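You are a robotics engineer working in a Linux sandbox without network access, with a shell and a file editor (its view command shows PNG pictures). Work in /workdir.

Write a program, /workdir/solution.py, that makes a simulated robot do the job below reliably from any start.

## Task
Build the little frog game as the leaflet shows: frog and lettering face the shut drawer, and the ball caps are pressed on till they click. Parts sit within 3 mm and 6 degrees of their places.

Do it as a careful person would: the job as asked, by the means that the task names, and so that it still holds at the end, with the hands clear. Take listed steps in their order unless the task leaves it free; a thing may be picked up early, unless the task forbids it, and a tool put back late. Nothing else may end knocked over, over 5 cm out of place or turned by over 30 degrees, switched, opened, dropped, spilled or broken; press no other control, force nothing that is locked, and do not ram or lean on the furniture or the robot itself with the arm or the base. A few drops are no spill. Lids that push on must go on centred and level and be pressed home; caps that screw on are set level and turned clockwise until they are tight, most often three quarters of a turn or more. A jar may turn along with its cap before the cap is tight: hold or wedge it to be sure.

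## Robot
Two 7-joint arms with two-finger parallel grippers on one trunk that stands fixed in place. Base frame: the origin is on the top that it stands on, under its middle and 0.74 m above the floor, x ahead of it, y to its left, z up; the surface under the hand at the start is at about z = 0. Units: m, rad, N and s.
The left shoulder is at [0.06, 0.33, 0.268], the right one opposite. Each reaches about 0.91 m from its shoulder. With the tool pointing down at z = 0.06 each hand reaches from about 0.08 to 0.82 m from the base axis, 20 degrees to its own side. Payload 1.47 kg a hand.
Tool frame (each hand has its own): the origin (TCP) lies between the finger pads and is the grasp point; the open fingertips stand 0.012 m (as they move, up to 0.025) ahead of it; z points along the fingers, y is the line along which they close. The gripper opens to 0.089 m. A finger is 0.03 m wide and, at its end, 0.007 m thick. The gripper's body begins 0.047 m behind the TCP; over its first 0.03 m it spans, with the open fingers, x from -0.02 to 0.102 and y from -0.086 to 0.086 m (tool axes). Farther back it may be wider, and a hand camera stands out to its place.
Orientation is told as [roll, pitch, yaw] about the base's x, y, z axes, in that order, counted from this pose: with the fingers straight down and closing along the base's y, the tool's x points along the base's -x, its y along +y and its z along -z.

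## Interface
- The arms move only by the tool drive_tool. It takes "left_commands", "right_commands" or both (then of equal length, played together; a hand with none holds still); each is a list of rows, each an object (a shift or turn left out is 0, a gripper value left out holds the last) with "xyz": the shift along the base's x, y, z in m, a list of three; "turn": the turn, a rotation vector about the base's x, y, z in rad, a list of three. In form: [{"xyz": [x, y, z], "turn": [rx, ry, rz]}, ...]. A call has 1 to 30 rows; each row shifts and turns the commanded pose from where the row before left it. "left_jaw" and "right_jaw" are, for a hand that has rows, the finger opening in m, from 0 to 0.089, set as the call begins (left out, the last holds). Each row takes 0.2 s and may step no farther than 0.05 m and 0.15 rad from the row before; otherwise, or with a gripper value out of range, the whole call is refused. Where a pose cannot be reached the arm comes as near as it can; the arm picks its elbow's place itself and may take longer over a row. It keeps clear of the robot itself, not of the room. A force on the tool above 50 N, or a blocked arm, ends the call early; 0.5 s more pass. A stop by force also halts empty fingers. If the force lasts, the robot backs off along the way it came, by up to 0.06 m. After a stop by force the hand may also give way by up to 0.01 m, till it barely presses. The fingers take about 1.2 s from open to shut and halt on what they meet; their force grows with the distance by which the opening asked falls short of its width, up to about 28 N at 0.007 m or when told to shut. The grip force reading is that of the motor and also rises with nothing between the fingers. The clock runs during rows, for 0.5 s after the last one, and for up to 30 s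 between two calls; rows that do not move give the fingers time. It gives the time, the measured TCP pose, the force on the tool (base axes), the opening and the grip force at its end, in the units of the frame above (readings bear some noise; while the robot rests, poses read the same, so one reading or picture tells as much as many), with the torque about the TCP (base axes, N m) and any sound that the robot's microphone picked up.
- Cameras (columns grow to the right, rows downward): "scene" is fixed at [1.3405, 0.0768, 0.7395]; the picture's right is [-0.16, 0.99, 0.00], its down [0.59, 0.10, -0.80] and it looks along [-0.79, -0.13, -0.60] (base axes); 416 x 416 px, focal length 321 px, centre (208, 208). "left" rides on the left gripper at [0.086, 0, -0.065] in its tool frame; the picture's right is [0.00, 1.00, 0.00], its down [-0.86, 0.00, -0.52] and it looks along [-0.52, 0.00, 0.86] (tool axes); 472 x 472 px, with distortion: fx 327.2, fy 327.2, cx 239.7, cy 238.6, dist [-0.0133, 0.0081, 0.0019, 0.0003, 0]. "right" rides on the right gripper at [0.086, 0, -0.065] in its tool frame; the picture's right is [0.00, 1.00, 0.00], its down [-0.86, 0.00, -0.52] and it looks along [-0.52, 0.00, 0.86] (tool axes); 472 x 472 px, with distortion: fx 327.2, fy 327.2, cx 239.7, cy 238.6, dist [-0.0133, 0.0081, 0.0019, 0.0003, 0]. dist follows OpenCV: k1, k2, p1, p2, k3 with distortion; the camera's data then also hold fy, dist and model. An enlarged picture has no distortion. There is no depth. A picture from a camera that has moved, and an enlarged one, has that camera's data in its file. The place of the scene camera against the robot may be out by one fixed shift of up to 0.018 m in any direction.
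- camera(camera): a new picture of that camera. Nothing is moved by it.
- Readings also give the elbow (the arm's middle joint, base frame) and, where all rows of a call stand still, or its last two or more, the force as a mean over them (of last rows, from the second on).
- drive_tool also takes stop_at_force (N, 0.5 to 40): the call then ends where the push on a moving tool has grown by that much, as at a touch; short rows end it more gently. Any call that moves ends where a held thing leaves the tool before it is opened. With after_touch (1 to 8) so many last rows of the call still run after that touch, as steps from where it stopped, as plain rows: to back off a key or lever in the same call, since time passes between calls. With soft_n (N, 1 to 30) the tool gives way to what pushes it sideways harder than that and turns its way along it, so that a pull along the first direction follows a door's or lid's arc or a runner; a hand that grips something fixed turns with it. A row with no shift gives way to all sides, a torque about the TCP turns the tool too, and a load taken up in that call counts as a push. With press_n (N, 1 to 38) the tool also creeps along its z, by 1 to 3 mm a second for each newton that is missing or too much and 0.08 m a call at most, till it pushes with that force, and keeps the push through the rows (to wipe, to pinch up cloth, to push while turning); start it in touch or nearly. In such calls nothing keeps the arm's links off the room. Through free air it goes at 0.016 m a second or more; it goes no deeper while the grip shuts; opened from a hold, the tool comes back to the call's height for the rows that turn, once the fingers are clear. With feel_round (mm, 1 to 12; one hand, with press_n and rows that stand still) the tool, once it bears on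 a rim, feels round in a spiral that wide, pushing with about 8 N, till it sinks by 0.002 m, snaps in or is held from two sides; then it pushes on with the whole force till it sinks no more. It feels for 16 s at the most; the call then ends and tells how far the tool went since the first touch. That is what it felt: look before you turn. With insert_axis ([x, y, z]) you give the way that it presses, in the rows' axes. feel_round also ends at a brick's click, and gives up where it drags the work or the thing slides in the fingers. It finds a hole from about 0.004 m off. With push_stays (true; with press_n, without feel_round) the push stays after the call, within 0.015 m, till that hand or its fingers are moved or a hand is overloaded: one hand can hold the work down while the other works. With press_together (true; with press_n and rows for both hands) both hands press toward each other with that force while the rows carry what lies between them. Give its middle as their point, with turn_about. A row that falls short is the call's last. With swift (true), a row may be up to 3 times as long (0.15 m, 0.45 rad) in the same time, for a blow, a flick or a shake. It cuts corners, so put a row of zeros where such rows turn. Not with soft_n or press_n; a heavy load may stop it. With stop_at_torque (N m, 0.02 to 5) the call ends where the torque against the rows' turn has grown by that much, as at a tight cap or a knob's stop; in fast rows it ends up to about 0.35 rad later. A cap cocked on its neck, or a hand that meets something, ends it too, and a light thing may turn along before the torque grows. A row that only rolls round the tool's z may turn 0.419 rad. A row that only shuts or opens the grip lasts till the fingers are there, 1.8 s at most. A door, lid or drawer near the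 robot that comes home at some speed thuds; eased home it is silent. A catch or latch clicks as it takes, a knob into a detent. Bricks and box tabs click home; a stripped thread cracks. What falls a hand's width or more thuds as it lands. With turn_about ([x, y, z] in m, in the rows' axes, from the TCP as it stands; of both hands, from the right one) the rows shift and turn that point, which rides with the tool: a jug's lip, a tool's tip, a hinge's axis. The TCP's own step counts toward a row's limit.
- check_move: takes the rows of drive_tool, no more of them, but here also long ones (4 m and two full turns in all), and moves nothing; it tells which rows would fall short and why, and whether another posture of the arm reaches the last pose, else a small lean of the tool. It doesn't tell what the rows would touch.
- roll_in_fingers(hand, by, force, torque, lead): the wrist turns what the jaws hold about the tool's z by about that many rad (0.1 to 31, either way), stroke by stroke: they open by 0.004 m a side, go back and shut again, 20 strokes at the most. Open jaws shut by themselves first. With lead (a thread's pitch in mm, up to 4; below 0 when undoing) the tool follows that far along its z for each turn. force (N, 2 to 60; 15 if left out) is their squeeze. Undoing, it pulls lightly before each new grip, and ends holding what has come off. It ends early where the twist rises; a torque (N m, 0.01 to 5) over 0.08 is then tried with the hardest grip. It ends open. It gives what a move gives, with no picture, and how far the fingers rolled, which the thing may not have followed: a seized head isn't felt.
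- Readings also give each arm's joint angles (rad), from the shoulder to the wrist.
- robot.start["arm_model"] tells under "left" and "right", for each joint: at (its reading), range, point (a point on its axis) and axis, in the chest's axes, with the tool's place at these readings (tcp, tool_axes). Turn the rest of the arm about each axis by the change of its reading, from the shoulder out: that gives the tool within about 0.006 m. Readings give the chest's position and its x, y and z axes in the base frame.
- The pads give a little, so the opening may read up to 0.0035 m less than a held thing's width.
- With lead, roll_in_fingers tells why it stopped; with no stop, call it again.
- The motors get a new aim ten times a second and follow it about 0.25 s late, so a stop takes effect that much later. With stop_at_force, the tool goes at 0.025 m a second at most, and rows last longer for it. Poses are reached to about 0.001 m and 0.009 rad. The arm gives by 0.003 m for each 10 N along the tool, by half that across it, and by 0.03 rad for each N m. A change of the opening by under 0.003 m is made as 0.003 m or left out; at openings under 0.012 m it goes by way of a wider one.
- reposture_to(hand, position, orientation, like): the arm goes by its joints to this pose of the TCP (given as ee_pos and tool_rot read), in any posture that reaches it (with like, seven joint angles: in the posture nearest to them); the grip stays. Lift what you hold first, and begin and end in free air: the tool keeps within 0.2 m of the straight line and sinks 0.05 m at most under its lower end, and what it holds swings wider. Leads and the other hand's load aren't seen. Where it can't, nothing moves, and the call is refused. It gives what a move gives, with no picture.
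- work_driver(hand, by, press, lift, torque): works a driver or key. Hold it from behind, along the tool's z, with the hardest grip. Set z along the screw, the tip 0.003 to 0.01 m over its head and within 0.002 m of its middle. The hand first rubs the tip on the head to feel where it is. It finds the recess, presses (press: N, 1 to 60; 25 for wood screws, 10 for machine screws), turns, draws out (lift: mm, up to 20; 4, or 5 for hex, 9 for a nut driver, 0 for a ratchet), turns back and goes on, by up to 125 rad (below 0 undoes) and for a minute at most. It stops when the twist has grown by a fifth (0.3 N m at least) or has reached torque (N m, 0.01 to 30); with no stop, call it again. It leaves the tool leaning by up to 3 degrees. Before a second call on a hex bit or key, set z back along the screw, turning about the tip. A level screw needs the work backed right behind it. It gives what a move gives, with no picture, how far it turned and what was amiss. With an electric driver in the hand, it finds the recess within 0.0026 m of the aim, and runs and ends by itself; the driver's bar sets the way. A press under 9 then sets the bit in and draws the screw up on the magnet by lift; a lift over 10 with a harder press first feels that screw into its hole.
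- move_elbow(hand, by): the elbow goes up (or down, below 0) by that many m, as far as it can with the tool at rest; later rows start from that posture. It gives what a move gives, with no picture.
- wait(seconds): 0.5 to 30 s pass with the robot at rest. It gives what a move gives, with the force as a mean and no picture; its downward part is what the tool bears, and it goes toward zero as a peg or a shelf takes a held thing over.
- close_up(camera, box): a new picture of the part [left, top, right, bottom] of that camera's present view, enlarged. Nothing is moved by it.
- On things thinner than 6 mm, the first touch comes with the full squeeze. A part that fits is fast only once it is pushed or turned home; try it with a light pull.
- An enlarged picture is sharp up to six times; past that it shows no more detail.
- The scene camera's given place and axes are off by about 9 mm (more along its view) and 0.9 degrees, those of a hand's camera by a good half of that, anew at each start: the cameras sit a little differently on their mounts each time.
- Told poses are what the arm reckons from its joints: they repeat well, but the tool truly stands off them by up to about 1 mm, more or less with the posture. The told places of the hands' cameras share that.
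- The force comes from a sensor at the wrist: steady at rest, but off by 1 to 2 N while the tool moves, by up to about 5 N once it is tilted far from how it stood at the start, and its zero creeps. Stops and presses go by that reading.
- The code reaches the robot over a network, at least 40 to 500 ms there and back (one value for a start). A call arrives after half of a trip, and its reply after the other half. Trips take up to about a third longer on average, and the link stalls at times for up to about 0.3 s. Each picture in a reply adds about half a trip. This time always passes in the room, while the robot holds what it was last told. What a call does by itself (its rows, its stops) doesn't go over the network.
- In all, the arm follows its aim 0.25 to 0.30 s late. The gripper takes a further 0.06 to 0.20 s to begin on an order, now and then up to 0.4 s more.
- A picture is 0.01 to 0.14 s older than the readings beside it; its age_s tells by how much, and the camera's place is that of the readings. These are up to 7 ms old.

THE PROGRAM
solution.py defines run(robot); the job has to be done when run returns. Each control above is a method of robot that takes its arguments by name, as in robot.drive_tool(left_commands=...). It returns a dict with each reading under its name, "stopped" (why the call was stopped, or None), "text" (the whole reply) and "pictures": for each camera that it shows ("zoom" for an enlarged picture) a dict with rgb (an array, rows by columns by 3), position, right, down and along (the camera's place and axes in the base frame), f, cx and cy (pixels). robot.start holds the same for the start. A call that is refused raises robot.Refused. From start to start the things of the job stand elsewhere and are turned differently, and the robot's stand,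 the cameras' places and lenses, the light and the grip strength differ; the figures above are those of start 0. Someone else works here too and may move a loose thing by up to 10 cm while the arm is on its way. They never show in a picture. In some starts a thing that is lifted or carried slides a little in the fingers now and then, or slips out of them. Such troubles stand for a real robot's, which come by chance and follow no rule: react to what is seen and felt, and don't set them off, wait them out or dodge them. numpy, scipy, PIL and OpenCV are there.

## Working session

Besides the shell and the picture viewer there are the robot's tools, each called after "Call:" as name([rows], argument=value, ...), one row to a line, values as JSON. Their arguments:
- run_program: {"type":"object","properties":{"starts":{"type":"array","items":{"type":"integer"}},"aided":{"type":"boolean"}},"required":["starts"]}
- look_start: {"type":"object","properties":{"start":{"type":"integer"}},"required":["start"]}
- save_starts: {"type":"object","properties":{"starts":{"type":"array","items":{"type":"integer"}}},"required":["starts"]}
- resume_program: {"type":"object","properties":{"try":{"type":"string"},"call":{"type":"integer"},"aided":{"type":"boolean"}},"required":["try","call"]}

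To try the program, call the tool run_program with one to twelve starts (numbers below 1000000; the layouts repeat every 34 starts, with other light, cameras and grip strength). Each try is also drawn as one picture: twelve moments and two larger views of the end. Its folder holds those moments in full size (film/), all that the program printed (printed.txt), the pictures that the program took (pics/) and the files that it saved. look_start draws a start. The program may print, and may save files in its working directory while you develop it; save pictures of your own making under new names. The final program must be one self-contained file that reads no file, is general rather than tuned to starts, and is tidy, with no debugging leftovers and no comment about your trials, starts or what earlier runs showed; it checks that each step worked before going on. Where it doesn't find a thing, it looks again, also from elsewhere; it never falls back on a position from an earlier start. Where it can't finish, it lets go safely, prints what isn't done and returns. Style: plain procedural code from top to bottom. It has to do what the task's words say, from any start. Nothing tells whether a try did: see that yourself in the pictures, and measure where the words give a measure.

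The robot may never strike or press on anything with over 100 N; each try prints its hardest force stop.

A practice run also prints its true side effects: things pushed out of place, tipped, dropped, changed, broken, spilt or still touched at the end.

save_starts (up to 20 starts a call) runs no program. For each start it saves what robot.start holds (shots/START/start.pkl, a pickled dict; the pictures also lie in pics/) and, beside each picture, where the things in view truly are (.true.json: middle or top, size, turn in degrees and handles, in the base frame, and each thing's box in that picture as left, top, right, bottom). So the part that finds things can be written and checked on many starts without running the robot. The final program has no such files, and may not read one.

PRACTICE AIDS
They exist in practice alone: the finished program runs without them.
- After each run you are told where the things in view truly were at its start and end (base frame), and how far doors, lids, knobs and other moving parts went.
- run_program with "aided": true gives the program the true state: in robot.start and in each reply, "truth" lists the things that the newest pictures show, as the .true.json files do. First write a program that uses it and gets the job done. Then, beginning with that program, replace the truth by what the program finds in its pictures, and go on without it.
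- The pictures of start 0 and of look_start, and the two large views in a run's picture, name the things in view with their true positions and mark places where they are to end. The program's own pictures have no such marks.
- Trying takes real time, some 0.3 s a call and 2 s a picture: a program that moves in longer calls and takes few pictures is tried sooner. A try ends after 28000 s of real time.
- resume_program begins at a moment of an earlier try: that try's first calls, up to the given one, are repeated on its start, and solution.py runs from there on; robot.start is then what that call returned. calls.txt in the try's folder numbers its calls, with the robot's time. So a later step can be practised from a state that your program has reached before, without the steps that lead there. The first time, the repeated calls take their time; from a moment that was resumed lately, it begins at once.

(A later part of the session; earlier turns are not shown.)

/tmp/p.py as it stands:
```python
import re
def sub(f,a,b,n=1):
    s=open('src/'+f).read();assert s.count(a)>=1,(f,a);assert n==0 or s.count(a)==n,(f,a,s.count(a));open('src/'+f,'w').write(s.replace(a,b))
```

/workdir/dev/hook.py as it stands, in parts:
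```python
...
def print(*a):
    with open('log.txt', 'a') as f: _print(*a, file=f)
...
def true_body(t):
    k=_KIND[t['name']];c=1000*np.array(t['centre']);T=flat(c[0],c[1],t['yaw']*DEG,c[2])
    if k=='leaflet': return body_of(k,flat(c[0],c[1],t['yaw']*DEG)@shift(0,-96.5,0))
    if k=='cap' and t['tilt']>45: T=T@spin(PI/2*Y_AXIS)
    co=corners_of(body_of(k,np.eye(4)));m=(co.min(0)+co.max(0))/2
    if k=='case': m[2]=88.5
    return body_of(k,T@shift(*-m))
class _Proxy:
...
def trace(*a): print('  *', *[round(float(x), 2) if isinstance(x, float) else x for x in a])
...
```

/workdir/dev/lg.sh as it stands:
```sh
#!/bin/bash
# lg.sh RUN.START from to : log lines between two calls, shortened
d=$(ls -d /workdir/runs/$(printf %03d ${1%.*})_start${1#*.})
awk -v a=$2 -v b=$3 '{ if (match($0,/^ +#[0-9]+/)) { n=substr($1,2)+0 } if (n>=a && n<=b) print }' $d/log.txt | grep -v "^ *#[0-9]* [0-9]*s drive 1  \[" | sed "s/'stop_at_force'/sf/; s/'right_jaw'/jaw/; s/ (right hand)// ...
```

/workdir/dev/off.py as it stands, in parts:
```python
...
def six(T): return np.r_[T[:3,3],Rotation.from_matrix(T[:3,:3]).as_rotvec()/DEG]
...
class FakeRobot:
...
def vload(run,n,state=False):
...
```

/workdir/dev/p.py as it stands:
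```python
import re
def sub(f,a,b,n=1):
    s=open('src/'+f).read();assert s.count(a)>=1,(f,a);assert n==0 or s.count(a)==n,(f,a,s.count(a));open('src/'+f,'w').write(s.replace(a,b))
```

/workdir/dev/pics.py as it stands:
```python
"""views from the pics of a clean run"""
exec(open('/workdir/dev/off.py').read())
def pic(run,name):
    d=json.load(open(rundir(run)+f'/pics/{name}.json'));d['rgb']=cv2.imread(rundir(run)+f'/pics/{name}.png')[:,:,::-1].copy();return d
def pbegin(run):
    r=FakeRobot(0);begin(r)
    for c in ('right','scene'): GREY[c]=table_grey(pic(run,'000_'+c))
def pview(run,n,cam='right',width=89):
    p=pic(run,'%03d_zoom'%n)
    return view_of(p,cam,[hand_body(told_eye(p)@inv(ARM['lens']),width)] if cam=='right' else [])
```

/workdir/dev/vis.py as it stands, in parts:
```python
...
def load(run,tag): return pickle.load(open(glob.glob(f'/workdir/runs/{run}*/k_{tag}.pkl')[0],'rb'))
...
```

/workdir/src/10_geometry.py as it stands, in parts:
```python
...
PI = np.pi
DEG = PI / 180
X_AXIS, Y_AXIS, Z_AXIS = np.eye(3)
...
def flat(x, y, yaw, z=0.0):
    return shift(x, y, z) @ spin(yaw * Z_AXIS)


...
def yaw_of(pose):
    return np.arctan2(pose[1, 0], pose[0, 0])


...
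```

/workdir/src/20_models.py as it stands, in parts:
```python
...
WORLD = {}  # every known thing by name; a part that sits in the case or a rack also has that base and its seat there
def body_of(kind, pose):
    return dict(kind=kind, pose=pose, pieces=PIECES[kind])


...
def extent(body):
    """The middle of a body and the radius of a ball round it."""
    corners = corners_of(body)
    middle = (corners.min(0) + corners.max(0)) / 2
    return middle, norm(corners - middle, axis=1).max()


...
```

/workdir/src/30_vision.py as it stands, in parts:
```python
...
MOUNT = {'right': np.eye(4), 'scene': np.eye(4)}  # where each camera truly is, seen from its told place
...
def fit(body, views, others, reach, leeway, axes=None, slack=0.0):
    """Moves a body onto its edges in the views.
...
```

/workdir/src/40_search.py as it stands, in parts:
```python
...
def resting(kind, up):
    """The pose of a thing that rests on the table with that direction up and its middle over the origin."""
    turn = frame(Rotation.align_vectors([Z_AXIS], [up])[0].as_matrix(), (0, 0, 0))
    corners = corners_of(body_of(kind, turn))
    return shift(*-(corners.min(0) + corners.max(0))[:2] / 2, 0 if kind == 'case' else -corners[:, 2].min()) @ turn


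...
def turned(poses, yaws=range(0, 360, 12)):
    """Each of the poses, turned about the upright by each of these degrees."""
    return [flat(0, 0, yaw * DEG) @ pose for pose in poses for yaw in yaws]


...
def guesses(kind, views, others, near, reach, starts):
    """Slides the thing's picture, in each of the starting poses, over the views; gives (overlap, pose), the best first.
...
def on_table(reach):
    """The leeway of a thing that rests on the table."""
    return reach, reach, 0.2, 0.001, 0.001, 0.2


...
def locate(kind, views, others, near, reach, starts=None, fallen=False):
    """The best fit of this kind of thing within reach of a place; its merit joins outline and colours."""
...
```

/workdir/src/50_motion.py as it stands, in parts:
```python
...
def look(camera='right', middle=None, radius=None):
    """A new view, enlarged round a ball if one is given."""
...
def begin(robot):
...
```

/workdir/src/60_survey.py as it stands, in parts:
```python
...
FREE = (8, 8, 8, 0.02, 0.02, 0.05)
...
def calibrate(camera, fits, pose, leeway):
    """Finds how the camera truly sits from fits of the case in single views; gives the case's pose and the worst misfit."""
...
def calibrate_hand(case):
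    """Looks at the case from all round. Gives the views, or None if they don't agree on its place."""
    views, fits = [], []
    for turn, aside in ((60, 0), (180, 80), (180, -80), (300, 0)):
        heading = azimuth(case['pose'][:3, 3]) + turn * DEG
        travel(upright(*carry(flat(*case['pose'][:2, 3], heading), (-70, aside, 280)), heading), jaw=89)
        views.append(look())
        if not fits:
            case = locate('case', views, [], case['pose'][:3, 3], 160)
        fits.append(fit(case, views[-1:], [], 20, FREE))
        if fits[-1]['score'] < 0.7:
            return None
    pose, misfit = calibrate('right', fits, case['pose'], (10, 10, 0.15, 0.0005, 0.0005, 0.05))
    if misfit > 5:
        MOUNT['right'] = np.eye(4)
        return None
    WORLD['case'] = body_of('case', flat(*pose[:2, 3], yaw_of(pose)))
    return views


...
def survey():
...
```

View /tmp/a.png

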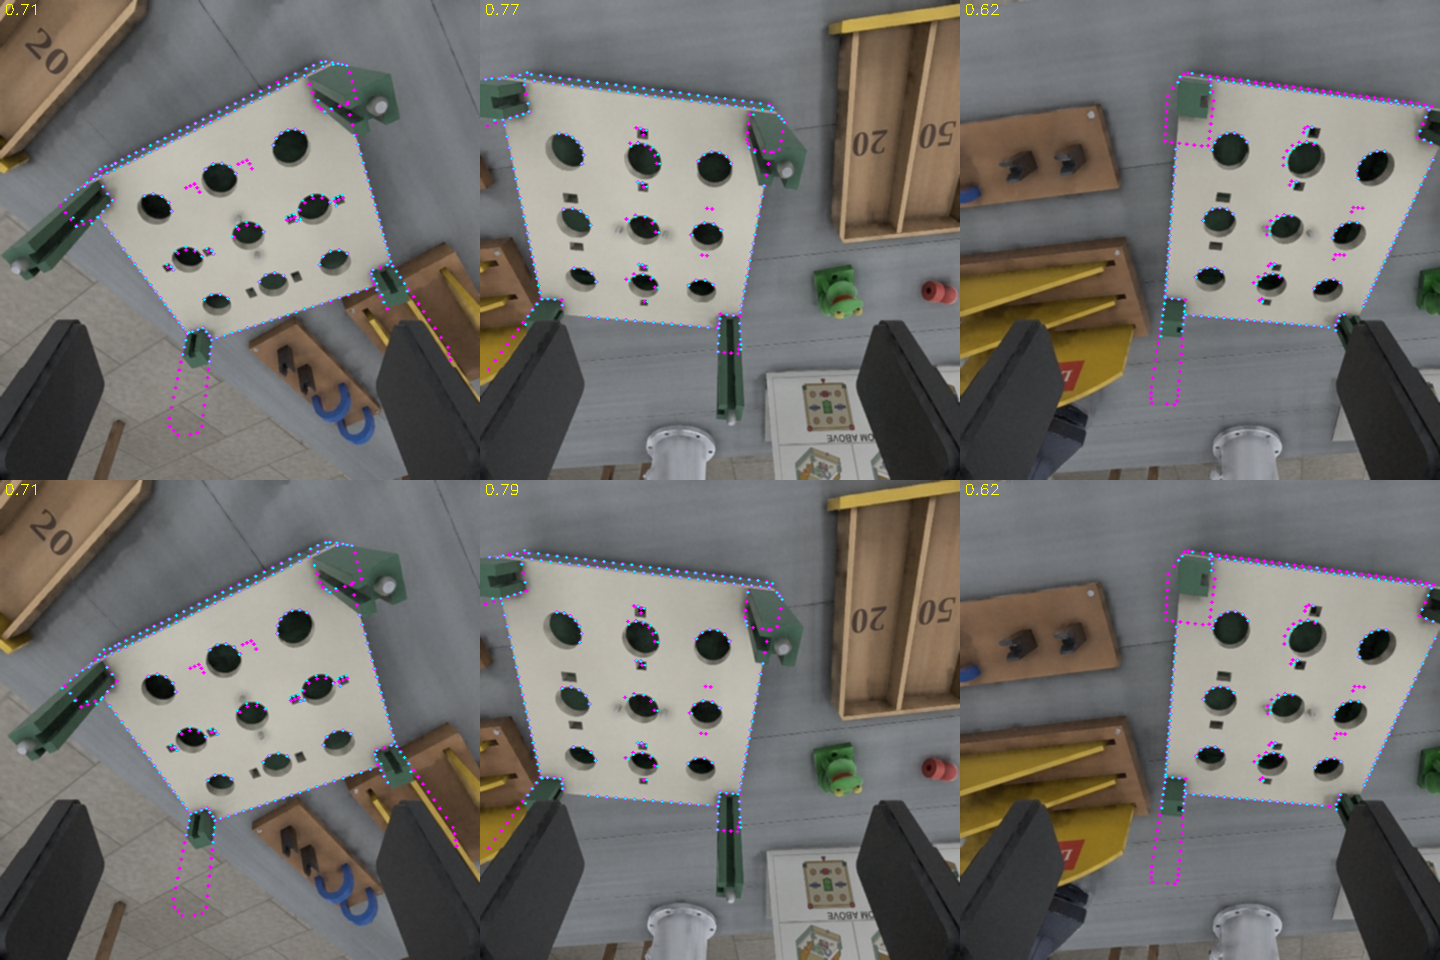

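```bash
cd /workdir && export OMP_NUM_THREADS=1 OPENBLAS_NUM_THREADS=1 && ls runs | tr '\n' ' ' | tail -c 1500; echo; cat dev/hook.py | head -80; cat > /tmp/t.py <<'E'
exec(open('/workdir/dev/pics.py').read())
run='53.525';pbegin(run)
vs=[pview(run,n) for n in (10,13,15)]
case=locate('case',vs[:1],[],np.array([441,-35,0.]),160)
t=time.time()
for v in vs: print([round(fit(dict(case,pose=case['pose']@flat(0,0,k*PI/2)),[v],[],20,FREE)['score'],2) for k in range(4)])
print(time.time()-t)
E
timeout 300 python /tmp/t.py
```

```text
t302 042_start303 042_start304 042_start305 042_start306 042_start307 042_start308 042_start309 042_start310 042_start311 043_start400 043_start401 043_start402 043_start403 043_start404 043_start405 043_start406 043_start407 043_start408 043_start409 043_start410 043_start411 044_start412 044_start413 044_start414 044_start415 044_start416 044_start417 044_start418 044_start419 044_start420 044_start421 044_start422 044_start423 045_start423 045_start424 045_start425 045_start426 045_start427 045_start428 045_start429 045_start430 045_start431 045_start432 045_start433 045_start434 046_start425 046_start435 046_start436 046_start437 046_start438 046_start439 046_start440 046_start441 046_start442 046_start443 046_start444 046_start445 047_start440 047_start446 047_start447 047_start448 047_start449 047_start450 047_start451 047_start452 047_start453 047_start454 047_start455 047_start456 048_start460 048_start461 048_start462 048_start463 048_start464 048_start465 048_start466 048_start467 049_start450 050_start500 050_start501 050_start502 050_start503 050_start504 050_start505 050_start506 050_start507 050_start508 050_start509 050_start510 050_start511 051_start503 052_start512 052_start513 052_start514 052_start515 052_start516 052_start517 052_start518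 052_start519 052_start520 052_start521 052_start522 052_start523 053_start524 053_start525 053_start526 053_start527 053_start528 053_start529 053_start530 053_start531 053_start532 053_start533 053_start534 053_start535 
# ---- development hooks
import pickle as _pickle, time as _time, glob as _glob, traceback as _tb
np.set_printoptions(precision=1, suppress=True, linewidth=200)
_print = print
def print(*a):
    with open('log.txt', 'a') as f: _print(*a, file=f)
DEV = dict(calls=0, views=0, truth=None, quiet=False)
def six(T): return np.r_[T[:3,3], Rotation.from_matrix(T[:3,:3]).as_rotvec()/DEG]
_KIND={'game case':'case','score drawer':'drawer','frog':'frog','ball cap':'cap','mill wheel':'wheel','mill post':'post','bridge':'bridge','back board':'back','side board':'side','leaflet':'leaflet'}
def true_body(t):
    k=_KIND[t['name']];c=1000*np.array(t['centre']);T=flat(c[0],c[1],t['yaw']*DEG,c[2])
    if k=='leaflet': return body_of(k,flat(c[0],c[1],t['yaw']*DEG)@shift(0,-96.5,0))
    if k=='cap' and t['tilt']>45: T=T@spin(PI/2*Y_AXIS)
    co=corners_of(body_of(k,np.eye(4)));m=(co.min(0)+co.max(0))/2
    if k=='case': m[2]=88.5
    return body_of(k,T@shift(*-m))
class _Proxy:
    def __init__(s, robot): s._r = robot; s.start = robot.start; s.Refused = robot.Refused
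    def __getattr__(s, name):
        f = getattr(s._r, name)
        def call(**kw):
            DEV['calls'] += 1
            r = f(**kw)
            if r.get('truth'): DEV['truth'] = r['truth']
            if name in ('camera', 'close_up'): return r
            extra = [l for l in r['text'].split('\n') if l.split(':')[0] not in r and 'joints allow' not in l and l.strip()]
            opts = {k: (round(v, 4) if isinstance(v, float) else v) for k, v in kw.items() if 'commands' not in k and k not in ('position', 'orientation', 'like')}
            print('   #%d %.0fs %s' % (DEV['calls'], r['time_s'], name[:5]), len(kw.get('right_commands', [])), opts or '', 1000*np.array(r['right_ee_pos']), 'F', np.array(r['right_force']),
                  'w %.1f' % (1000*r['right_width']), 'j', np.array(r['right_joint angles'])[[2, 6]], (r['stopped'] or '')[:95], extra or '', 'HEARD ' + r['heard'] if r.get('heard') else '')
            return r
        return call
_look = look
def look(camera='right', middle=None, radius=None):
    DEV['truth'] = None
    v = _look(camera, middle, radius); DEV['views'] += 1; v['n'] = DEV['views']
    _pickle.dump(dict(view={k: (x if k != 'rgb' else x.astype(np.float16)) for k, x in v.items() if k not in ('masks', 'screens')}, joints=ARM['reading']['right_joint angles'], tool=ARM['tool'], width=ARM['width'], truth=DEV['truth'], grey=dict(GREY), mount=dict(MOUNT),
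        world={k: _lean(b) for k, b in WORLD.items()}, held=ARM['held'], hold=ARM['hold'], call=DEV['calls']), open('v_%03d.pkl' % DEV['views'], 'wb'))
    print('   #%d view %d %s' % (DEV['calls'], DEV['views'], camera))
    return v
def _lean(b): return {k: x for k, x in b.items() if k not in ('matches', 'pieces')}
def save_state(tag, **more):
    print('=== STATE', tag, 'call', DEV['calls'])
    arm = {k: x for k, x in ARM.items() if k not in ('robot', 'reading')}
    _pickle.dump(dict(arm=arm, world={k: _lean(b) for k, b in WORLD.items()}, mount=MOUNT, grey=GREY, dev=dict(DEV), more=more), open('s_%s.pkl' % tag, 'wb'))
def load_state(robot, run, tag):
    a = str(run).split('.')
    s = _pickle.load(open(_glob.glob('/workdir/runs/%03d_start%s/s_%s.pkl' % (int(a[0]), a[1] if len(a) > 1 else '*', tag))[0], 'rb'))
    ARM.update(s['arm'], robot=robot); ARM.setdefault('heard', ''); ARM.setdefault('deadline', np.inf); ARM.setdefault('used', []); MOUNT.update(s['mount']); GREY.update(s['grey']); DEV.update(s['dev'])
    WORLD.clear(); WORLD.update({k: dict(b, pieces=PIECES[b['kind']]) for k, b in s['world'].items()})
    ARM.setdefault('sightings', [])
    if robot is not None: note(robot.start)
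    return s['more']
def trace(*a): print('  *', *[round(float(x), 2) if isinstance(x, float) else x for x in a])
def truth(kind):
    look()
    return [(np.array(t['centre'])*1000, t['yaw'], t.get('tilt')) for t in DEV['truth'] or [] if _KIND[t['name']] == kind]
def load_view(robot, run, tag, n):
    load_state(robot, run, tag); a = str(run).split('.')
    d = _pickle.load(open('/workdir/runs/%03d_start%s/v_%03d.pkl' % (int(a[0]), a[1], n), 'rb'))
    WORLD.clear(); WORLD.update({k: dict(b, pieces=PIECES[b['kind']]) for k, b in d['world'].items()})
    ARM.update(held=d['held'], hold=d['hold']); DEV.update(calls=d['call'], views=n)
    if d['held']: ARM.update(grasp=dict(hold=d['hold'], width=d['width'], jaw=d['width'] + 14, cost=0), origin=dict(WORLD[d['held']]))
[np.float64(0.71), np.float64(0.4), np.float64(0.93), np.float64(0.39)]
[np.float64(0.77), np.float64(0.46), np.float64(0.94), np.float64(0.47)]
[np.float64(0.62), np.float64(0.39), np.float64(0.85), np.float64(0.3)]
0.7741382122039795
```

```bash
cd /workdir && export OMP_NUM_THREADS=1 OPENBLAS_NUM_THREADS=1 && cat > dev/quarters.py <<'E'
"""scores of the four quarter turns in the calibration views of logged runs"""
exec(open('/workdir/dev/off.py').read())
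import os
part=int(sys.argv[1])
runs=[r for r in sorted(glob.glob('/workdir/runs/0[45]*')) if os.path.exists(r+'/v_006.pkl') and int(r.split('/')[-1][:3]) in (45,46,47,48,50,52)]
begin(FakeRobot(0))
for r in runs[part::2]:
    a,b=r.split('/')[-1].split('_start');run=f'{int(a)}.{b}'
    vs=[vload(run,n) for n in (3,4,5,6)]
    if any(v['camera']!='right' for v in vs): print(run,'skip');continue
    MOUNT['right']=np.eye(4)
    for n in range(7,12):
        d=pickle.load(open(r+f'/v_{n:03d}.pkl','rb'))
        if 'case' in d['world']: break
    pose=d['world']['case']['pose']
    case=body_of('case',pose)
    S=np.array([[fit(dict(case,pose=pose@flat(0,0,k*PI/2)),[v],[],20,FREE)['score'] for k in range(4)] for v in vs])
    print(run,'true',S[:,0],'flip',S[:,2],'quarter %.2f'%S[:,[1,3]].max(),'margin %.2f'%(S[:,0].mean()-S[:,1:].mean(0).max()),'mount',six(d['mount']['right']),flush=True)
E
(timeout 500 python dev/quarters.py 0 > /tmp/q0.txt 2>&1 &) ; timeout 500 python dev/quarters.py 1 > /tmp/q1.txt 2>&1; sleep 5; cat /tmp/q0.txt /tmp/q1.txt | sort | cut -c1-150
```

```text
45.423 true [0.93 0.94 0.95 0.87] flip [0.71 0.76 0.71 0.64] quarter 0.50 margin 0.22 mount [ 1.11 -4.42  2.27 -0.26  0.   -0.31]
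45.424 true [0.94 0.79 0.95 0.83] flip [0.68 0.62 0.72 0.6 ] quarter 0.46 margin 0.22 mount [ 2.82 -0.31 15.28 -0.47 -0.14 -0.24]
45.425 true [0.86 0.74 0.91 0.91] flip [0.64 0.57 0.71 0.67] quarter 0.44 margin 0.21 mount [  4.2   -1.25 -18.54  -0.55   0.26   0.18]
45.426 true [0.94 0.85 0.94 0.8 ] flip [0.68 0.68 0.71 0.57] quarter 0.45 margin 0.22 mount [ 3.81  3.47 -2.96 -0.59  0.53  0.35]
45.427 true [0.95 0.85 0.94 0.89] flip [0.68 0.62 0.79 0.67] quarter 0.48 margin 0.22 mount [-2.27  1.87  2.68  0.14  0.29 -0.19]
45.428 true [0.88 0.83 0.95 0.94] flip [0.67 0.63 0.73 0.74] quarter 0.52 margin 0.21 mount [-1.02 -2.6  -1.5   0.49  0.79 -0.56]
45.429 true [0.93 0.9  0.93 0.8 ] flip [0.69 0.73 0.73 0.62] quarter 0.46 margin 0.20 mount [-1.39  2.31  0.21 -0.15 -0.55  0.05]
45.430 true [0.82 0.94 0.91 0.87] flip [0.6  0.77 0.71 0.63] quarter 0.49 margin 0.20 mount [-1.69 -0.83  6.85 -0.01 -0.34 -0.06]
45.431 true [0.93 0.89 0.92 0.9 ] flip [0.7  0.69 0.71 0.66] quarter 0.42 margin 0.22 mount [  1.5    1.82 -13.41   0.02  -0.05  -0.22]
45.432 true [0.86 0.93 0.91 0.8 ] flip [0.64 0.75 0.69 0.59] quarter 0.53 margin 0.21 mount [ 4.39 -2.02 -3.09 -0.02 -0.4   0.12]
45.433 true [0.93 0.95 0.91 0.82] flip [0.66 0.76 0.72 0.58] quarter 0.44 margin 0.23 mount [-0.98  1.69  2.66 -0.46 -0.02 -0.04]
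45.434 true [0.91 0.94 0.9  0.93] flip [0.68 0.75 0.74 0.7 ] quarter 0.52 margin 0.21 mount [-4.38 -2.46  6.81 -0.32  0.07  0.67]
46.425 true [0.88 0.74 0.89 0.88] flip [0.65 0.56 0.7  0.67] quarter 0.44 margin 0.20 mount [  4.01  -1.31 -18.41  -0.57   0.28   0.16]
46.435 true [0.93 0.81 0.91 0.83] flip [0.66 0.64 0.73 0.6 ] quarter 0.39 margin 0.21 mount [-1.5   5.57 -1.53  0.91  0.57 -0.27]
46.436 true [0.93 0.93 0.93 0.89] flip [0.71 0.71 0.71 0.7 ] quarter 0.49 margin 0.21 mount [-2.57  0.67 -6.52  0.53 -0.07 -0.3 ]
46.437 true [0.93 0.93 0.94 0.84] flip [0.7  0.73 0.75 0.62] quarter 0.50 margin 0.21 mount [  0.96  -1.64 -17.71  -0.43  -0.06   0.3 ]
46.438 true [0.79 0.94 0.94 0.9 ] flip [0.56 0.8  0.72 0.66] quarter 0.49 margin 0.21 mount [-0.55 -5.29 -6.36 -0.12 -0.43 -0.18]
46.439 true [0.81 0.8  0.88 0.83] flip [0.55 0.62 0.63 0.59] quarter 0.38 margin 0.23 mount [ 4.23  2.84  3.19  0.03  0.53 -0.45]
46.440 true [0.95 0.91 0.94 0.86] flip [0.69 0.71 0.73 0.62] quarter 0.49 margin 0.23 mount [ 3.81  1.63  4.3  -0.11 -0.11  0.31]
46.441 true [0.94 0.82 0.94 0.89] flip [0.69 0.69 0.72 0.63] quarter 0.48 margin 0.21 mount [-3.72 -0.87 -5.41  0.19  0.58  0.25]
46.442 true [0.85 0.83 0.92 0.85] flip [0.61 0.62 0.75 0.61] quarter 0.44 margin 0.22 mount [-0.88  2.47  2.53  0.06 -0.3  -0.03]
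46.443 true [0.96 0.87 0.94 0.89] flip [0.73 0.65 0.75 0.71] quarter 0.42 margin 0.21 mount [-1.33 -0.84 -5.37 -0.34 -0.04  0.05]
46.444 true [0.96 0.95 0.94 0.91] flip [0.68 0.7  0.79 0.7 ] quarter 0.50 margin 0.22 mount [-0.51 -0.95 11.37 -0.09 -0.54 -0.03]
46.445 true [0.85 0.91 0.91 0.78] flip [0.61 0.72 0.67 0.6 ] quarter 0.50 margin 0.21 mount [ 1.59  2.55 -4.7  -0.4   0.35  0.35]
47.440 true [0.95 0.92 0.94 0.85] flip [0.71 0.72 0.72 0.64] quarter 0.51 margin 0.22 mount [ 3.7   1.55  4.21 -0.11 -0.09  0.28]
47.446 true [0.92 0.93 0.94 0.9 ] flip [0.68 0.69 0.74 0.7 ] quarter 0.47 margin 0.22 mount [ 5.88  1.69  0.98 -0.18 -0.02 -0.14]
47.447 true [0.94 0.95 0.87 0.81] flip [0.68 0.75 0.69 0.61] quarter 0.49 margin 0.21 mount [-2.24  2.14  3.76 -0.09 -0.21  0.61]
47.448 true [0.94 0.83 0.89 0.78] flip [0.68 0.65 0.69 0.62] quarter 0.48 margin 0.20 mount [-0.38  4.98  3.88  0.05 -0.34  0.75]
47.449 true [0.94 0.94 0.93 0.83] flip [0.7  0.75 0.72 0.6 ] quarter 0.51 margin 0.22 mount [ 0.65 -3.71  6.29 -0.16  0.13 -0.1 ]
47.450 true [0.92 0.91 0.94 0.81] flip [0.65 0.72 0.72 0.59] quarter 0.47 margin 0.23 mount [ 5.3   5.02  0.92  0.16 -0.58  0.48]
47.451 true [0.94 0.94 0.87 0.82] flip [0.75 0.73 0.74 0.56] quarter 0.44 margin 0.20 mount [ 4.87  1.65 -1.85 -0.23 -0.38 -0.35]
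47.452 true [0.81 0.94 0.94 0.9 ] flip [0.59 0.71 0.69 0.62] quarter 0.43 margin 0.24 mount [ 1.08  0.48 -3.71  0.15  0.36 -0.21]
47.453 true [0.84 0.91 0.85 0.81] flip [0.65 0.73 0.65 0.58] quarter 0.45 margin 0.20 mount [0.28 1.65 7.58 0.63 0.53 0.26]
47.454 true [0.94 0.93 0.9  0.86] flip [0.71 0.73 0.72 0.65] quarter 0.51 margin 0.20 mount [-0.61  0.8   0.9  -0.06  0.13  0.06]
47.455 true [0.96 0.81 0.93 0.91] flip [0.68 0.62 0.77 0.69] quarter 0.44 margin 0.22 mount [-4.25 -1.55 -4.03 -0.66  0.1  -0.42]
47.456 true [0.95 0.92 0.9  0.96] flip [0.73 0.7  0.69 0.71] quarter 0.43 margin 0.22 mount [ 0.49  5.7   6.79 -0.05  0.19 -0.12]
48.460 true [0.94 0.84 0.93 0.76] flip [0.67 0.64 0.71 0.6 ] quarter 0.39 margin 0.21 mount [-3.36  3.02 -5.45  0.09  0.05  0.1 ]
48.461 true [0.83 0.88 0.94 0.88] flip [0.61 0.69 0.78 0.7 ] quarter 0.48 margin 0.19 mount [-3.97 -4.4  -3.8  -0.21 -0.06 -0.3 ]
48.462 true [0.96 0.83 0.94 0.94] flip [0.71 0.64 0.74 0.72] quarter 0.47 margin 0.21 mount [ 1.48 -0.07 -4.72  0.48 -0.02  0.39]
48.463 true [0.91 0.91 0.91 0.79] flip [0.7  0.69 0.69 0.58] quarter 0.53 margin 0.21 mount [ 3.28 -0.73  0.17 -0.04  0.48 -0.01]
48.464 true [0.8  0.92 0.9  0.84] flip [0.6  0.75 0.71 0.59] quarter 0.48 margin 0.20 mount [ 5.71  0.74 -3.48 -0.27  0.1   0.02]
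48.465 true [0.92 0.85 0.93 0.87] flip [0.68 0.65 0.68 0.63] quarter 0.44 margin 0.23 mount [-1.8  -5.11  9.57  0.33  0.03  0.14]
48.466 true [0.84 0.89 0.91 0.79] flip [0.62 0.73 0.69 0.59] quarter 0.53 margin 0.20 mount [ 6.   -0.95  4.81 -0.18 -0.07  0.13]
48.467 true [0.93 0.9  0.92 0.8 ] flip [0.69 0.73 0.71 0.58] quarter 0.50 margin 0.21 mount [ 2.61  1.01 -6.23  0.53  0.17  0.07]
50.500 true [0.94 0.94 0.92 0.8 ] flip [0.69 0.72 0.69 0.58] quarter 0.51 margin 0.23 mount [ 0.13  0.19 -2.28 -0.04  0.24  0.09]
50.501 true [0.94 0.85 0.91 0.81] flip [0.67 0.69 0.71 0.58] quarter 0.45 margin 0.22 mount [ 0.21 -1.32 -1.88 -0.   -0.53  0.19]
50.502 true [0.88 0.93 0.93 0.94] flip [0.62 0.75 0.75 0.68] quarter 0.50 margin 0.22 mount [-6.29 -1.79 -0.18 -0.37  0.09 -0.2 ]
50.503 true [0.92 0.78 0.91 0.83] flip [0.67 0.62 0.73 0.6 ] quarter 0.43 margin 0.21 mount [-0.89  7.91 -2.83  0.34 -0.39 -0.45]
50.504 true [0.94 0.94 0.93 0.91] flip [0.72 0.69 0.73 0.72] quarter 0.44 margin 0.21 mount [-3.15  0.47 -1.82 -0.43 -0.06 -0.17]
50.505 true [0.94 0.92 0.93 0.84] flip [0.7  0.73 0.75 0.61] quarter 0.50 margin 0.21 mount [  2.17  -2.74 -11.84   0.09   0.65   0.22]
50.506 true [0.95 0.93 0.92 0.85] flip [0.67 0.76 0.73 0.63] quarter 0.50 margin 0.22 mount [ 4.06  0.87  2.45  0.17  0.39 -0.49]
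50.507 true [0.91 0.88 0.91 0.88] flip [0.63 0.68 0.69 0.65] quarter 0.42 margin 0.23 mount [ 6.63 -1.1  -1.17 -0.29 -0.29  0.19]
50.508 true [0.95 0.89 0.94 0.85] flip [0.69 0.72 0.73 0.61] quarter 0.44 margin 0.21 mount [-0.39  4.98 -4.17 -0.08 -0.21  0.26]
50.509 true [0.93 0.81 0.93 0.88] flip [0.66 0.67 0.72 0.64] quarter 0.47 margin 0.22 mount [-0.67 -2.04 -8.66 -0.11 -0.04  0.48]
50.510 true [0.93 0.93 0.96 0.92] flip [0.66 0.73 0.79 0.69] quarter 0.50 margin 0.22 mount [ -2.2   -4.42 -11.73   0.26  -0.37  -0.17]
50.511 true [0.96 0.92 0.94 0.92] flip [0.69 0.7  0.77 0.7 ] quarter 0.48 margin 0.22 mount [-2.86 -1.58  1.59  0.29 -0.02 -0.18]
52.512 true [0.95 0.84 0.94 0.89] flip [0.67 0.64 0.76 0.65] quarter 0.50 margin 0.23 mount [ 2.94  4.99  5.31  0.49 -0.39 -0.46]
52.513 true [0.91 0.91 0.91 0.8 ] flip [0.67 0.71 0.68 0.58] quarter 0.49 margin 0.22 mount [ 3.56  2.26 -9.49 -0.39  0.8   0.25]
52.514 true [0.85 0.95 0.94 0.89] flip [0.63 0.71 0.74 0.72] quarter 0.47 margin 0.21 mount [ 1.46 -0.09 -0.24  0.36  0.21  0.47]
52.515 skip
52.516 true [0.89 0.95 0.95 0.8 ] flip [0.62 0.75 0.73 0.6 ] quarter 0.48 margin 0.22 mount [ 4.35 -4.23 -6.95 -0.17 -0.37 -0.32]
52.517 true [0.95 0.89 0.92 0.82] flip [0.68 0.73 0.73 0.61] quarter 0.50 margin 0.21 mount [ 0.35 -1.51 10.13  0.41 -0.13  0.4 ]
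52.518 true [0.86 0.84 0.92 0.81] flip [0.6  0.65 0.73 0.59] quarter 0.45 margin 0.21 mount [-0.44  3.06 12.23 -0.47 -0.11  0.19]
52.519 true [0.83 0.92 0.84 0.92] flip [0.64 0.71 0.68 0.66] quarter 0.52 margin 0.21 mount [ 0.42  5.8   9.03  0.37 -0.03  0.18]
52.520 true [0.92 0.93 0.9  0.86] flip [0.69 0.7  0.67 0.63] quarter 0.44 margin 0.23 mount [ 1.01  2.5  -0.31  0.65  0.2  -0.03]
52.521 true [0.93 0.93 0.85 0.83] flip [0.71 0.71 0.64 0.6 ] quarter 0.47 margin 0.22 mount [  3.46   0.8  -10.1    0.14   0.29   0.04]
52.522 true [0.87 0.95 0.93 0.86] flip [0.67 0.73 0.74 0.62] quarter 0.44 margin 0.22 mount [ 0.69 -1.79 -2.97  0.13 -0.03 -0.35]
52.523 true [0.87 0.89 0.95 0.9 ] flip [0.62 0.64 0.76 0.69] quarter 0.51 margin 0.22 mount [-4.09 -4.11  0.03  0.31  0.42  0.21]
```

```bash
cd /workdir && export OMP_NUM_THREADS=1 OPENBLAS_NUM_THREADS=1 && dev/lg.sh 52.515 1 40 | cut -c1-150 | head -60; cat > /tmp/t.py <<'E'
exec(open('/workdir/dev/pics.py').read())
run='53.525';pbegin(run)
v=pview(run,10)
g=guesses('case',[v],[],np.array([441,-35,0.]),160,turned([resting('case',Z_AXIS)]))
for o,p in g[:8]:
    f=fit(body_of('case',p),[v],[],26,on_table(26),slack=0.3)
    print(round(o,3),six(p),round(f['score'],2),six(f['pose']))
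E
timeout 300 python /tmp/t.py
```

```text
 #1 3s repos 0 {'hand': 'left'} [429.6 -171.8 304.4] F [0.1 0.1 0. ] w 88.8 j [-0.6 -2.6] 
 #2 5s repos 0 {'hand': 'left'} [429.6 -172. 304.3] F [-0.2 0.1 -0.1] w 88.8 j [-0.6 -2.6] 
 #3 7s repos 0 {'hand': 'left'} [429.5 -171.6 304.3] F [-0.3 0.1 0. ] w 88.8 j [-0.6 -2.6] 
 #4 view 1 scene
 #5 view 2 right
 #6 17s drive 30 {jaw: 0.089} [448.1 -142.1 286.6] F [-0.1 -0.1 -0.3] w 88.8 j [-0.2 0.9] 
 #7 20s drive 10 {jaw: 0.089} [453.2 -132.6 280.7] F [-0.3 -0.3 0.1] w 88.8 j [-0.1 2. ] 
 #8 view 3 right
 #9 27s drive 26 [576.6 -377. 399.9] F [-0.4 0.2 -0.1] w 88.8 j [-0.5 -1.2] 
 #10 view 4 scene
 #11 view 5 right
 #12 35s drive 26 {jaw: 0.089} [448. -138.7 280.7] F [0.1 -0.4 0. ] w 88.8 j [-0.2 2. ] 
 #13 view 6 right
 #14 41s drive 18 {jaw: 0.089} [545.2 -80.1 280.3] F [-0.3 -0.4 -0.1] w 88.8 j [-0.2 -0.2] 
 #15 view 7 right
 #16 43s drive 4 {jaw: 0.089} [453.5 49.5 279.6] F [0. -0.2 0. ] w 88.8 j [-0.1 0.1] 
 #17 view 8 right
 #18 49s drive 18 {jaw: 0.089} [379.3 -27.6 279.8] F [-0.1 -0.4 -0.4] w 88.8 j [-0. -2.] 
 #19 view 9 right
 #20 view 10 scene
 #21 view 11 scene
 #22 57s drive 21 {jaw: 0.089} [578.7 -375.9 399.4] F [0.1 0.1 -0.3] w 88.8 j [-0.5 -1.2] 
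 #23 view 12 right
 #24 59s drive 5 {jaw: 0.089} [446.1 -227.5 400.2] F [0. -0.4 -0.2] w 88.8 j [-0.3 -0.6] 
 #25 view 13 right
 #26 64s drive 17 {jaw: 0.089} [581.7 -191.1 400.4] F [-0.1 0. 0. ] w 88.8 j [-0.3 -2.7] 
 #27 view 14 right
 #28 72s drive 30 {jaw: 0.089} [395.8 19.9 400.7] F [0.1 -0.3 0. ] w 88.8 j [-0.2 1. ] 
 #29 74s drive 4 {jaw: 0.089} [368.1 36.1 400.4] F [-0.4 0.2 -0.1] w 88.8 j [-0.1 1.4] 
 #30 view 15 right
 * LENS [86.4 -0.3 -64.8] [0.2 1.3 0. ] [1.5 -3.2 1.9 0.4 -0.1 -0. ]
=== STATE drawer call 30
 * lane 7 [-5.4 56.3 0. 0. 0. 15. ] ['frog']
 * grasp frog 1.14 [0. 0.2 30. 119.3 -119.3 15.7] 60 None
 #31 98s drive 9 {jaw: 0.06} [337.7 -203.1 230.8] F [-0.2 0. -0.1] w 60.1 j [-0.2 1.9] 
 #32 104s drive 4 {sf: 10, jaw: 0.06} [337.9 -202.6 97.9] F [0. -0.3 0. ] w 60.1 j [-0.2 2. ] 
 #33 view 16 right
 * confirm frog 0.92 0.95 [-0.1 -1. -0. -0. 0. 0. ]
 #34 108s drive 3 {sf: 5} [346.3 -220.4 29.5] F [-0.1 -0.2 0.1] w 60.1 j [-0.2 2.1] 
 #35 110s drive 2 {jaw: 0.0} [346.2 -220.3 29.7] F [-0.5 -0.3 0.6] w 46.0 j [-0.2 2.1] 
 #37 113s drive 1 {sf: 15} [346.6 -220.6 54.3] F [0.1 -0.3 -1.9] w 46.0 j [-0.2 2. ] 
 #38 116s drive 6 [189.4 -169. 103.7] F [0. 0.1 -1.5] w 46.0 j [0.1 2.7] 
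 #39 119s drive 1 {sf: 10} [190. -167.7 60. ] F [0.3 -0.4 -1.7] w 46.0 j [0.1 2.7] 
 #40 view 17 right
 * hold 1 0.69 [0.5 -0.1 -0.3 0. -0.4 0. ]
0.703 [ 441.  -35.    0.   -0.   -0. -144.] 0.58 [ 440.3   -36.06    0.12    0.      0.03 -149.05]
0.683 [441. -35.   0.   0.   0. 120.] 0.43 [426.08 -32.75   0.01  -0.01  -0.01 121.12]
0.682 [441. -35.   0.   0.   0.  36.] 0.64 [440.79 -34.18   0.11   0.03   0.    31.19]
0.674 [441. -35.   0.   0.   0. -60.] 0.32 [431.49 -29.59   0.     0.     0.01 -58.87]
0.649 [ 441.  -35.    0.   -0.   -0. -156.] 0.57 [ 440.27  -36.05    0.12    0.      0.03 -149.04]
0.641 [441. -35.   0.   0.   0.  24.] 0.64 [440.78 -34.21   0.11   0.02   0.    31.17]
0.609 [441. -35.   0.   0.   0. -48.] 0.36 [426.17 -32.9    0.01   0.     0.   -58.89]
0.605 [441. -35.   0.   0.   0. 132.] 0.43 [426.08 -32.74   0.01  -0.01  -0.01 121.12]
```

```bash
cd /workdir && export OMP_NUM_THREADS=1 OPENBLAS_NUM_THREADS=1 && python - <<'E'
exec(open('dev/p.py').read())
sub('60_survey.py', '''    """Looks at the case from all round. Gives the views, or None if they don't agree on its place."""
    views, fits = [], []
''', '''    """Looks at the case from all round. Gives the views, or None if they don't agree on its place.

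    The case looks much the same from its four sides, so all views together decide which is its front.
    """
    views, quarters = [], []
''')
sub('60_survey.py', '''        if not fits:
            case = locate('case', views, [], case['pose'][:3, 3], 160)
        fits.append(fit(case, views[-1:], [], 20, FREE))
        if fits[-1]['score'] < 0.7:
            return None
    pose, misfit = calibrate('right', fits, case['pose'], (10, 10, 0.15, 0.0005, 0.0005, 0.05))
''', '''        if not quarters:
            case = locate('case', views, [], case['pose'][:3, 3], 160)
        quarters.append([fit(dict(case, pose=case['pose'] @ flat(0, 0, k * PI / 2)), views[-1:], [], 20, FREE) for k in range(4)])
        fits = max(zip(*quarters), key=lambda bodies: sum(body['score'] for body in bodies))
        trace('calibration', [round(float(body['score']), 2) for body in quarters[-1]])
        if min(body['score'] for body in fits) < 0.6:
            return None
    start = flat(*case['pose'][:2, 3], yaw_of(fits[0]['pose']))
    pose, misfit = calibrate('right', fits, start, (10, 10, 0.15, 0.0005, 0.0005, 0.05))
    trace('misfit', misfit, six(MOUNT['right']))
''')
E
cat dev/full.py; cat dev/build.py; ls dev; sed -n '/def calibrate_hand/,/return views/p' src/60_survey.py
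```

```text
_fit_part, _run, _find_again, _examine = fit_part, run, find_again, examine
def fit_part(name):
    save_state(name.replace(' ', ''))
    try: _fit_part(name)
    except (Failed, GivenUp) as e:
        trace('GAVE UP', name, e, truth(WORLD[name]['kind'])); _print('gave up', name); raise
def run(robot):
    try: _run(_Proxy(robot))
    except Exception: print(_tb.format_exc()); _print('EXC', _tb.format_exc()[-200:])
    print('=== END')
def find_again(name):
    trace('AGAIN', name); save_state('again%d' % DEV['calls']); old = WORLD[name]['pose']; _find_again(name); trace('AGAIN found', name, six(WORLD[name]['pose']), 'moved', WORLD[name]['pose'][:2, 3] - old[:2, 3])
def examine(name, spot):
    b = _examine(name, spot); trace('AGAIN examined', spot, b['merit'], b['score']); return b
_survey = survey
def survey():
    _survey(); trace('LENS', ARM['lens'][:3, 3], ARM['offset'], six(MOUNT['right']))
import glob,sys,re
s=''.join(open(f).read() for f in sorted(glob.glob('/workdir/src/[0-9]*.py')))
if len(sys.argv)==1: s=re.sub(r'(?m)^ +trace\(.*\n','',s)
for f in sys.argv[1:]: s+='\n\n'+open('/workdir/dev/'+f+'.py').read()
compile(s,'solution.py','exec');open('/workdir/solution.py','w').write(s);print(len(s.split('\n')),'lines')
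build.py
carries.py
cover.py
deckfit.py
drop.py
drop_plan.py
falls.py
full.py
hook.py
lanes.py
lay.py
lg.sh
lying.py
mont.py
moved.py
off.py
offsets.py
og.py
p.py
pics.py
posts.py
posttest.py
quarters.py
shape.py
slides.py
spottest.py
sum.py
survey_lib.py
t.py
t_arg
tries.py
views.py
vis.py
def calibrate_hand(case):
    """Looks at the case from all round. Gives the views, or None if they don't agree on its place.

    The case looks much the same from its four sides, so all views together decide which is its front.
    """
    views, quarters = [], []
    for turn, aside in ((60, 0), (180, 80), (180, -80), (300, 0)):
        heading = azimuth(case['pose'][:3, 3]) + turn * DEG
        travel(upright(*carry(flat(*case['pose'][:2, 3], heading), (-70, aside, 280)), heading), jaw=89)
        views.append(look())
        if not quarters:
            case = locate('case', views, [], case['pose'][:3, 3], 160)
        quarters.append([fit(dict(case, pose=case['pose'] @ flat(0, 0, k * PI / 2)), views[-1:], [], 20, FREE) for k in range(4)])
        fits = max(zip(*quarters), key=lambda bodies: sum(body['score'] for body in bodies))
        trace('calibration', [round(float(body['score']), 2) for body in quarters[-1]])
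        if min(body['score'] for body in fits) < 0.6:
            return None
    start = flat(*case['pose'][:2, 3], yaw_of(fits[0]['pose']))
    pose, misfit = calibrate('right', fits, start, (10, 10, 0.15, 0.0005, 0.0005, 0.05))
    trace('misfit', misfit, six(MOUNT['right']))
    if misfit > 5:
        MOUNT['right'] = np.eye(4)
        return None
    WORLD['case'] = body_of('case', flat(*pose[:2, 3], yaw_of(pose)))
    return views
```

```bash
cd /workdir && cat > dev/surv.py <<'E'
def run(robot):
    begin(_Proxy(robot))
    try: survey()
    except Exception as e: _print('SURVEY FAILED', e); return
    look('scene'); out = []
    tr = [true_body(t) for t in DEV['truth'] if t['name'] in _KIND]
    for k, b in WORLD.items():
        c = [t for t in tr if t['kind'] == b['kind']]
        if not c: continue
        t = min(c, key=lambda t: norm(extent(t)[0] - extent(b)[0])); d = norm(extent(t)[0] - extent(b)[0])
        ax = 2 if b['kind'] == 'cap' else 0
        a = (np.arctan2(*b['pose'][1::-1, ax]) - np.arctan2(*t['pose'][1::-1, ax])) / DEG
        m = {'wheel': 180, 'post': 180, 'bridge': 180}.get(b['kind'], 360); a = (a + m / 2) % m - m / 2
        if k == 'case' or d > 6 or abs(a) > 10: out.append('%s %.1f mm %.1f deg' % (k, d, a))
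    _print('calls', DEV['calls'], 'leaflet' in WORLD, out)
E
python dev/build.py hook surv
```

```text
2428 lines
```

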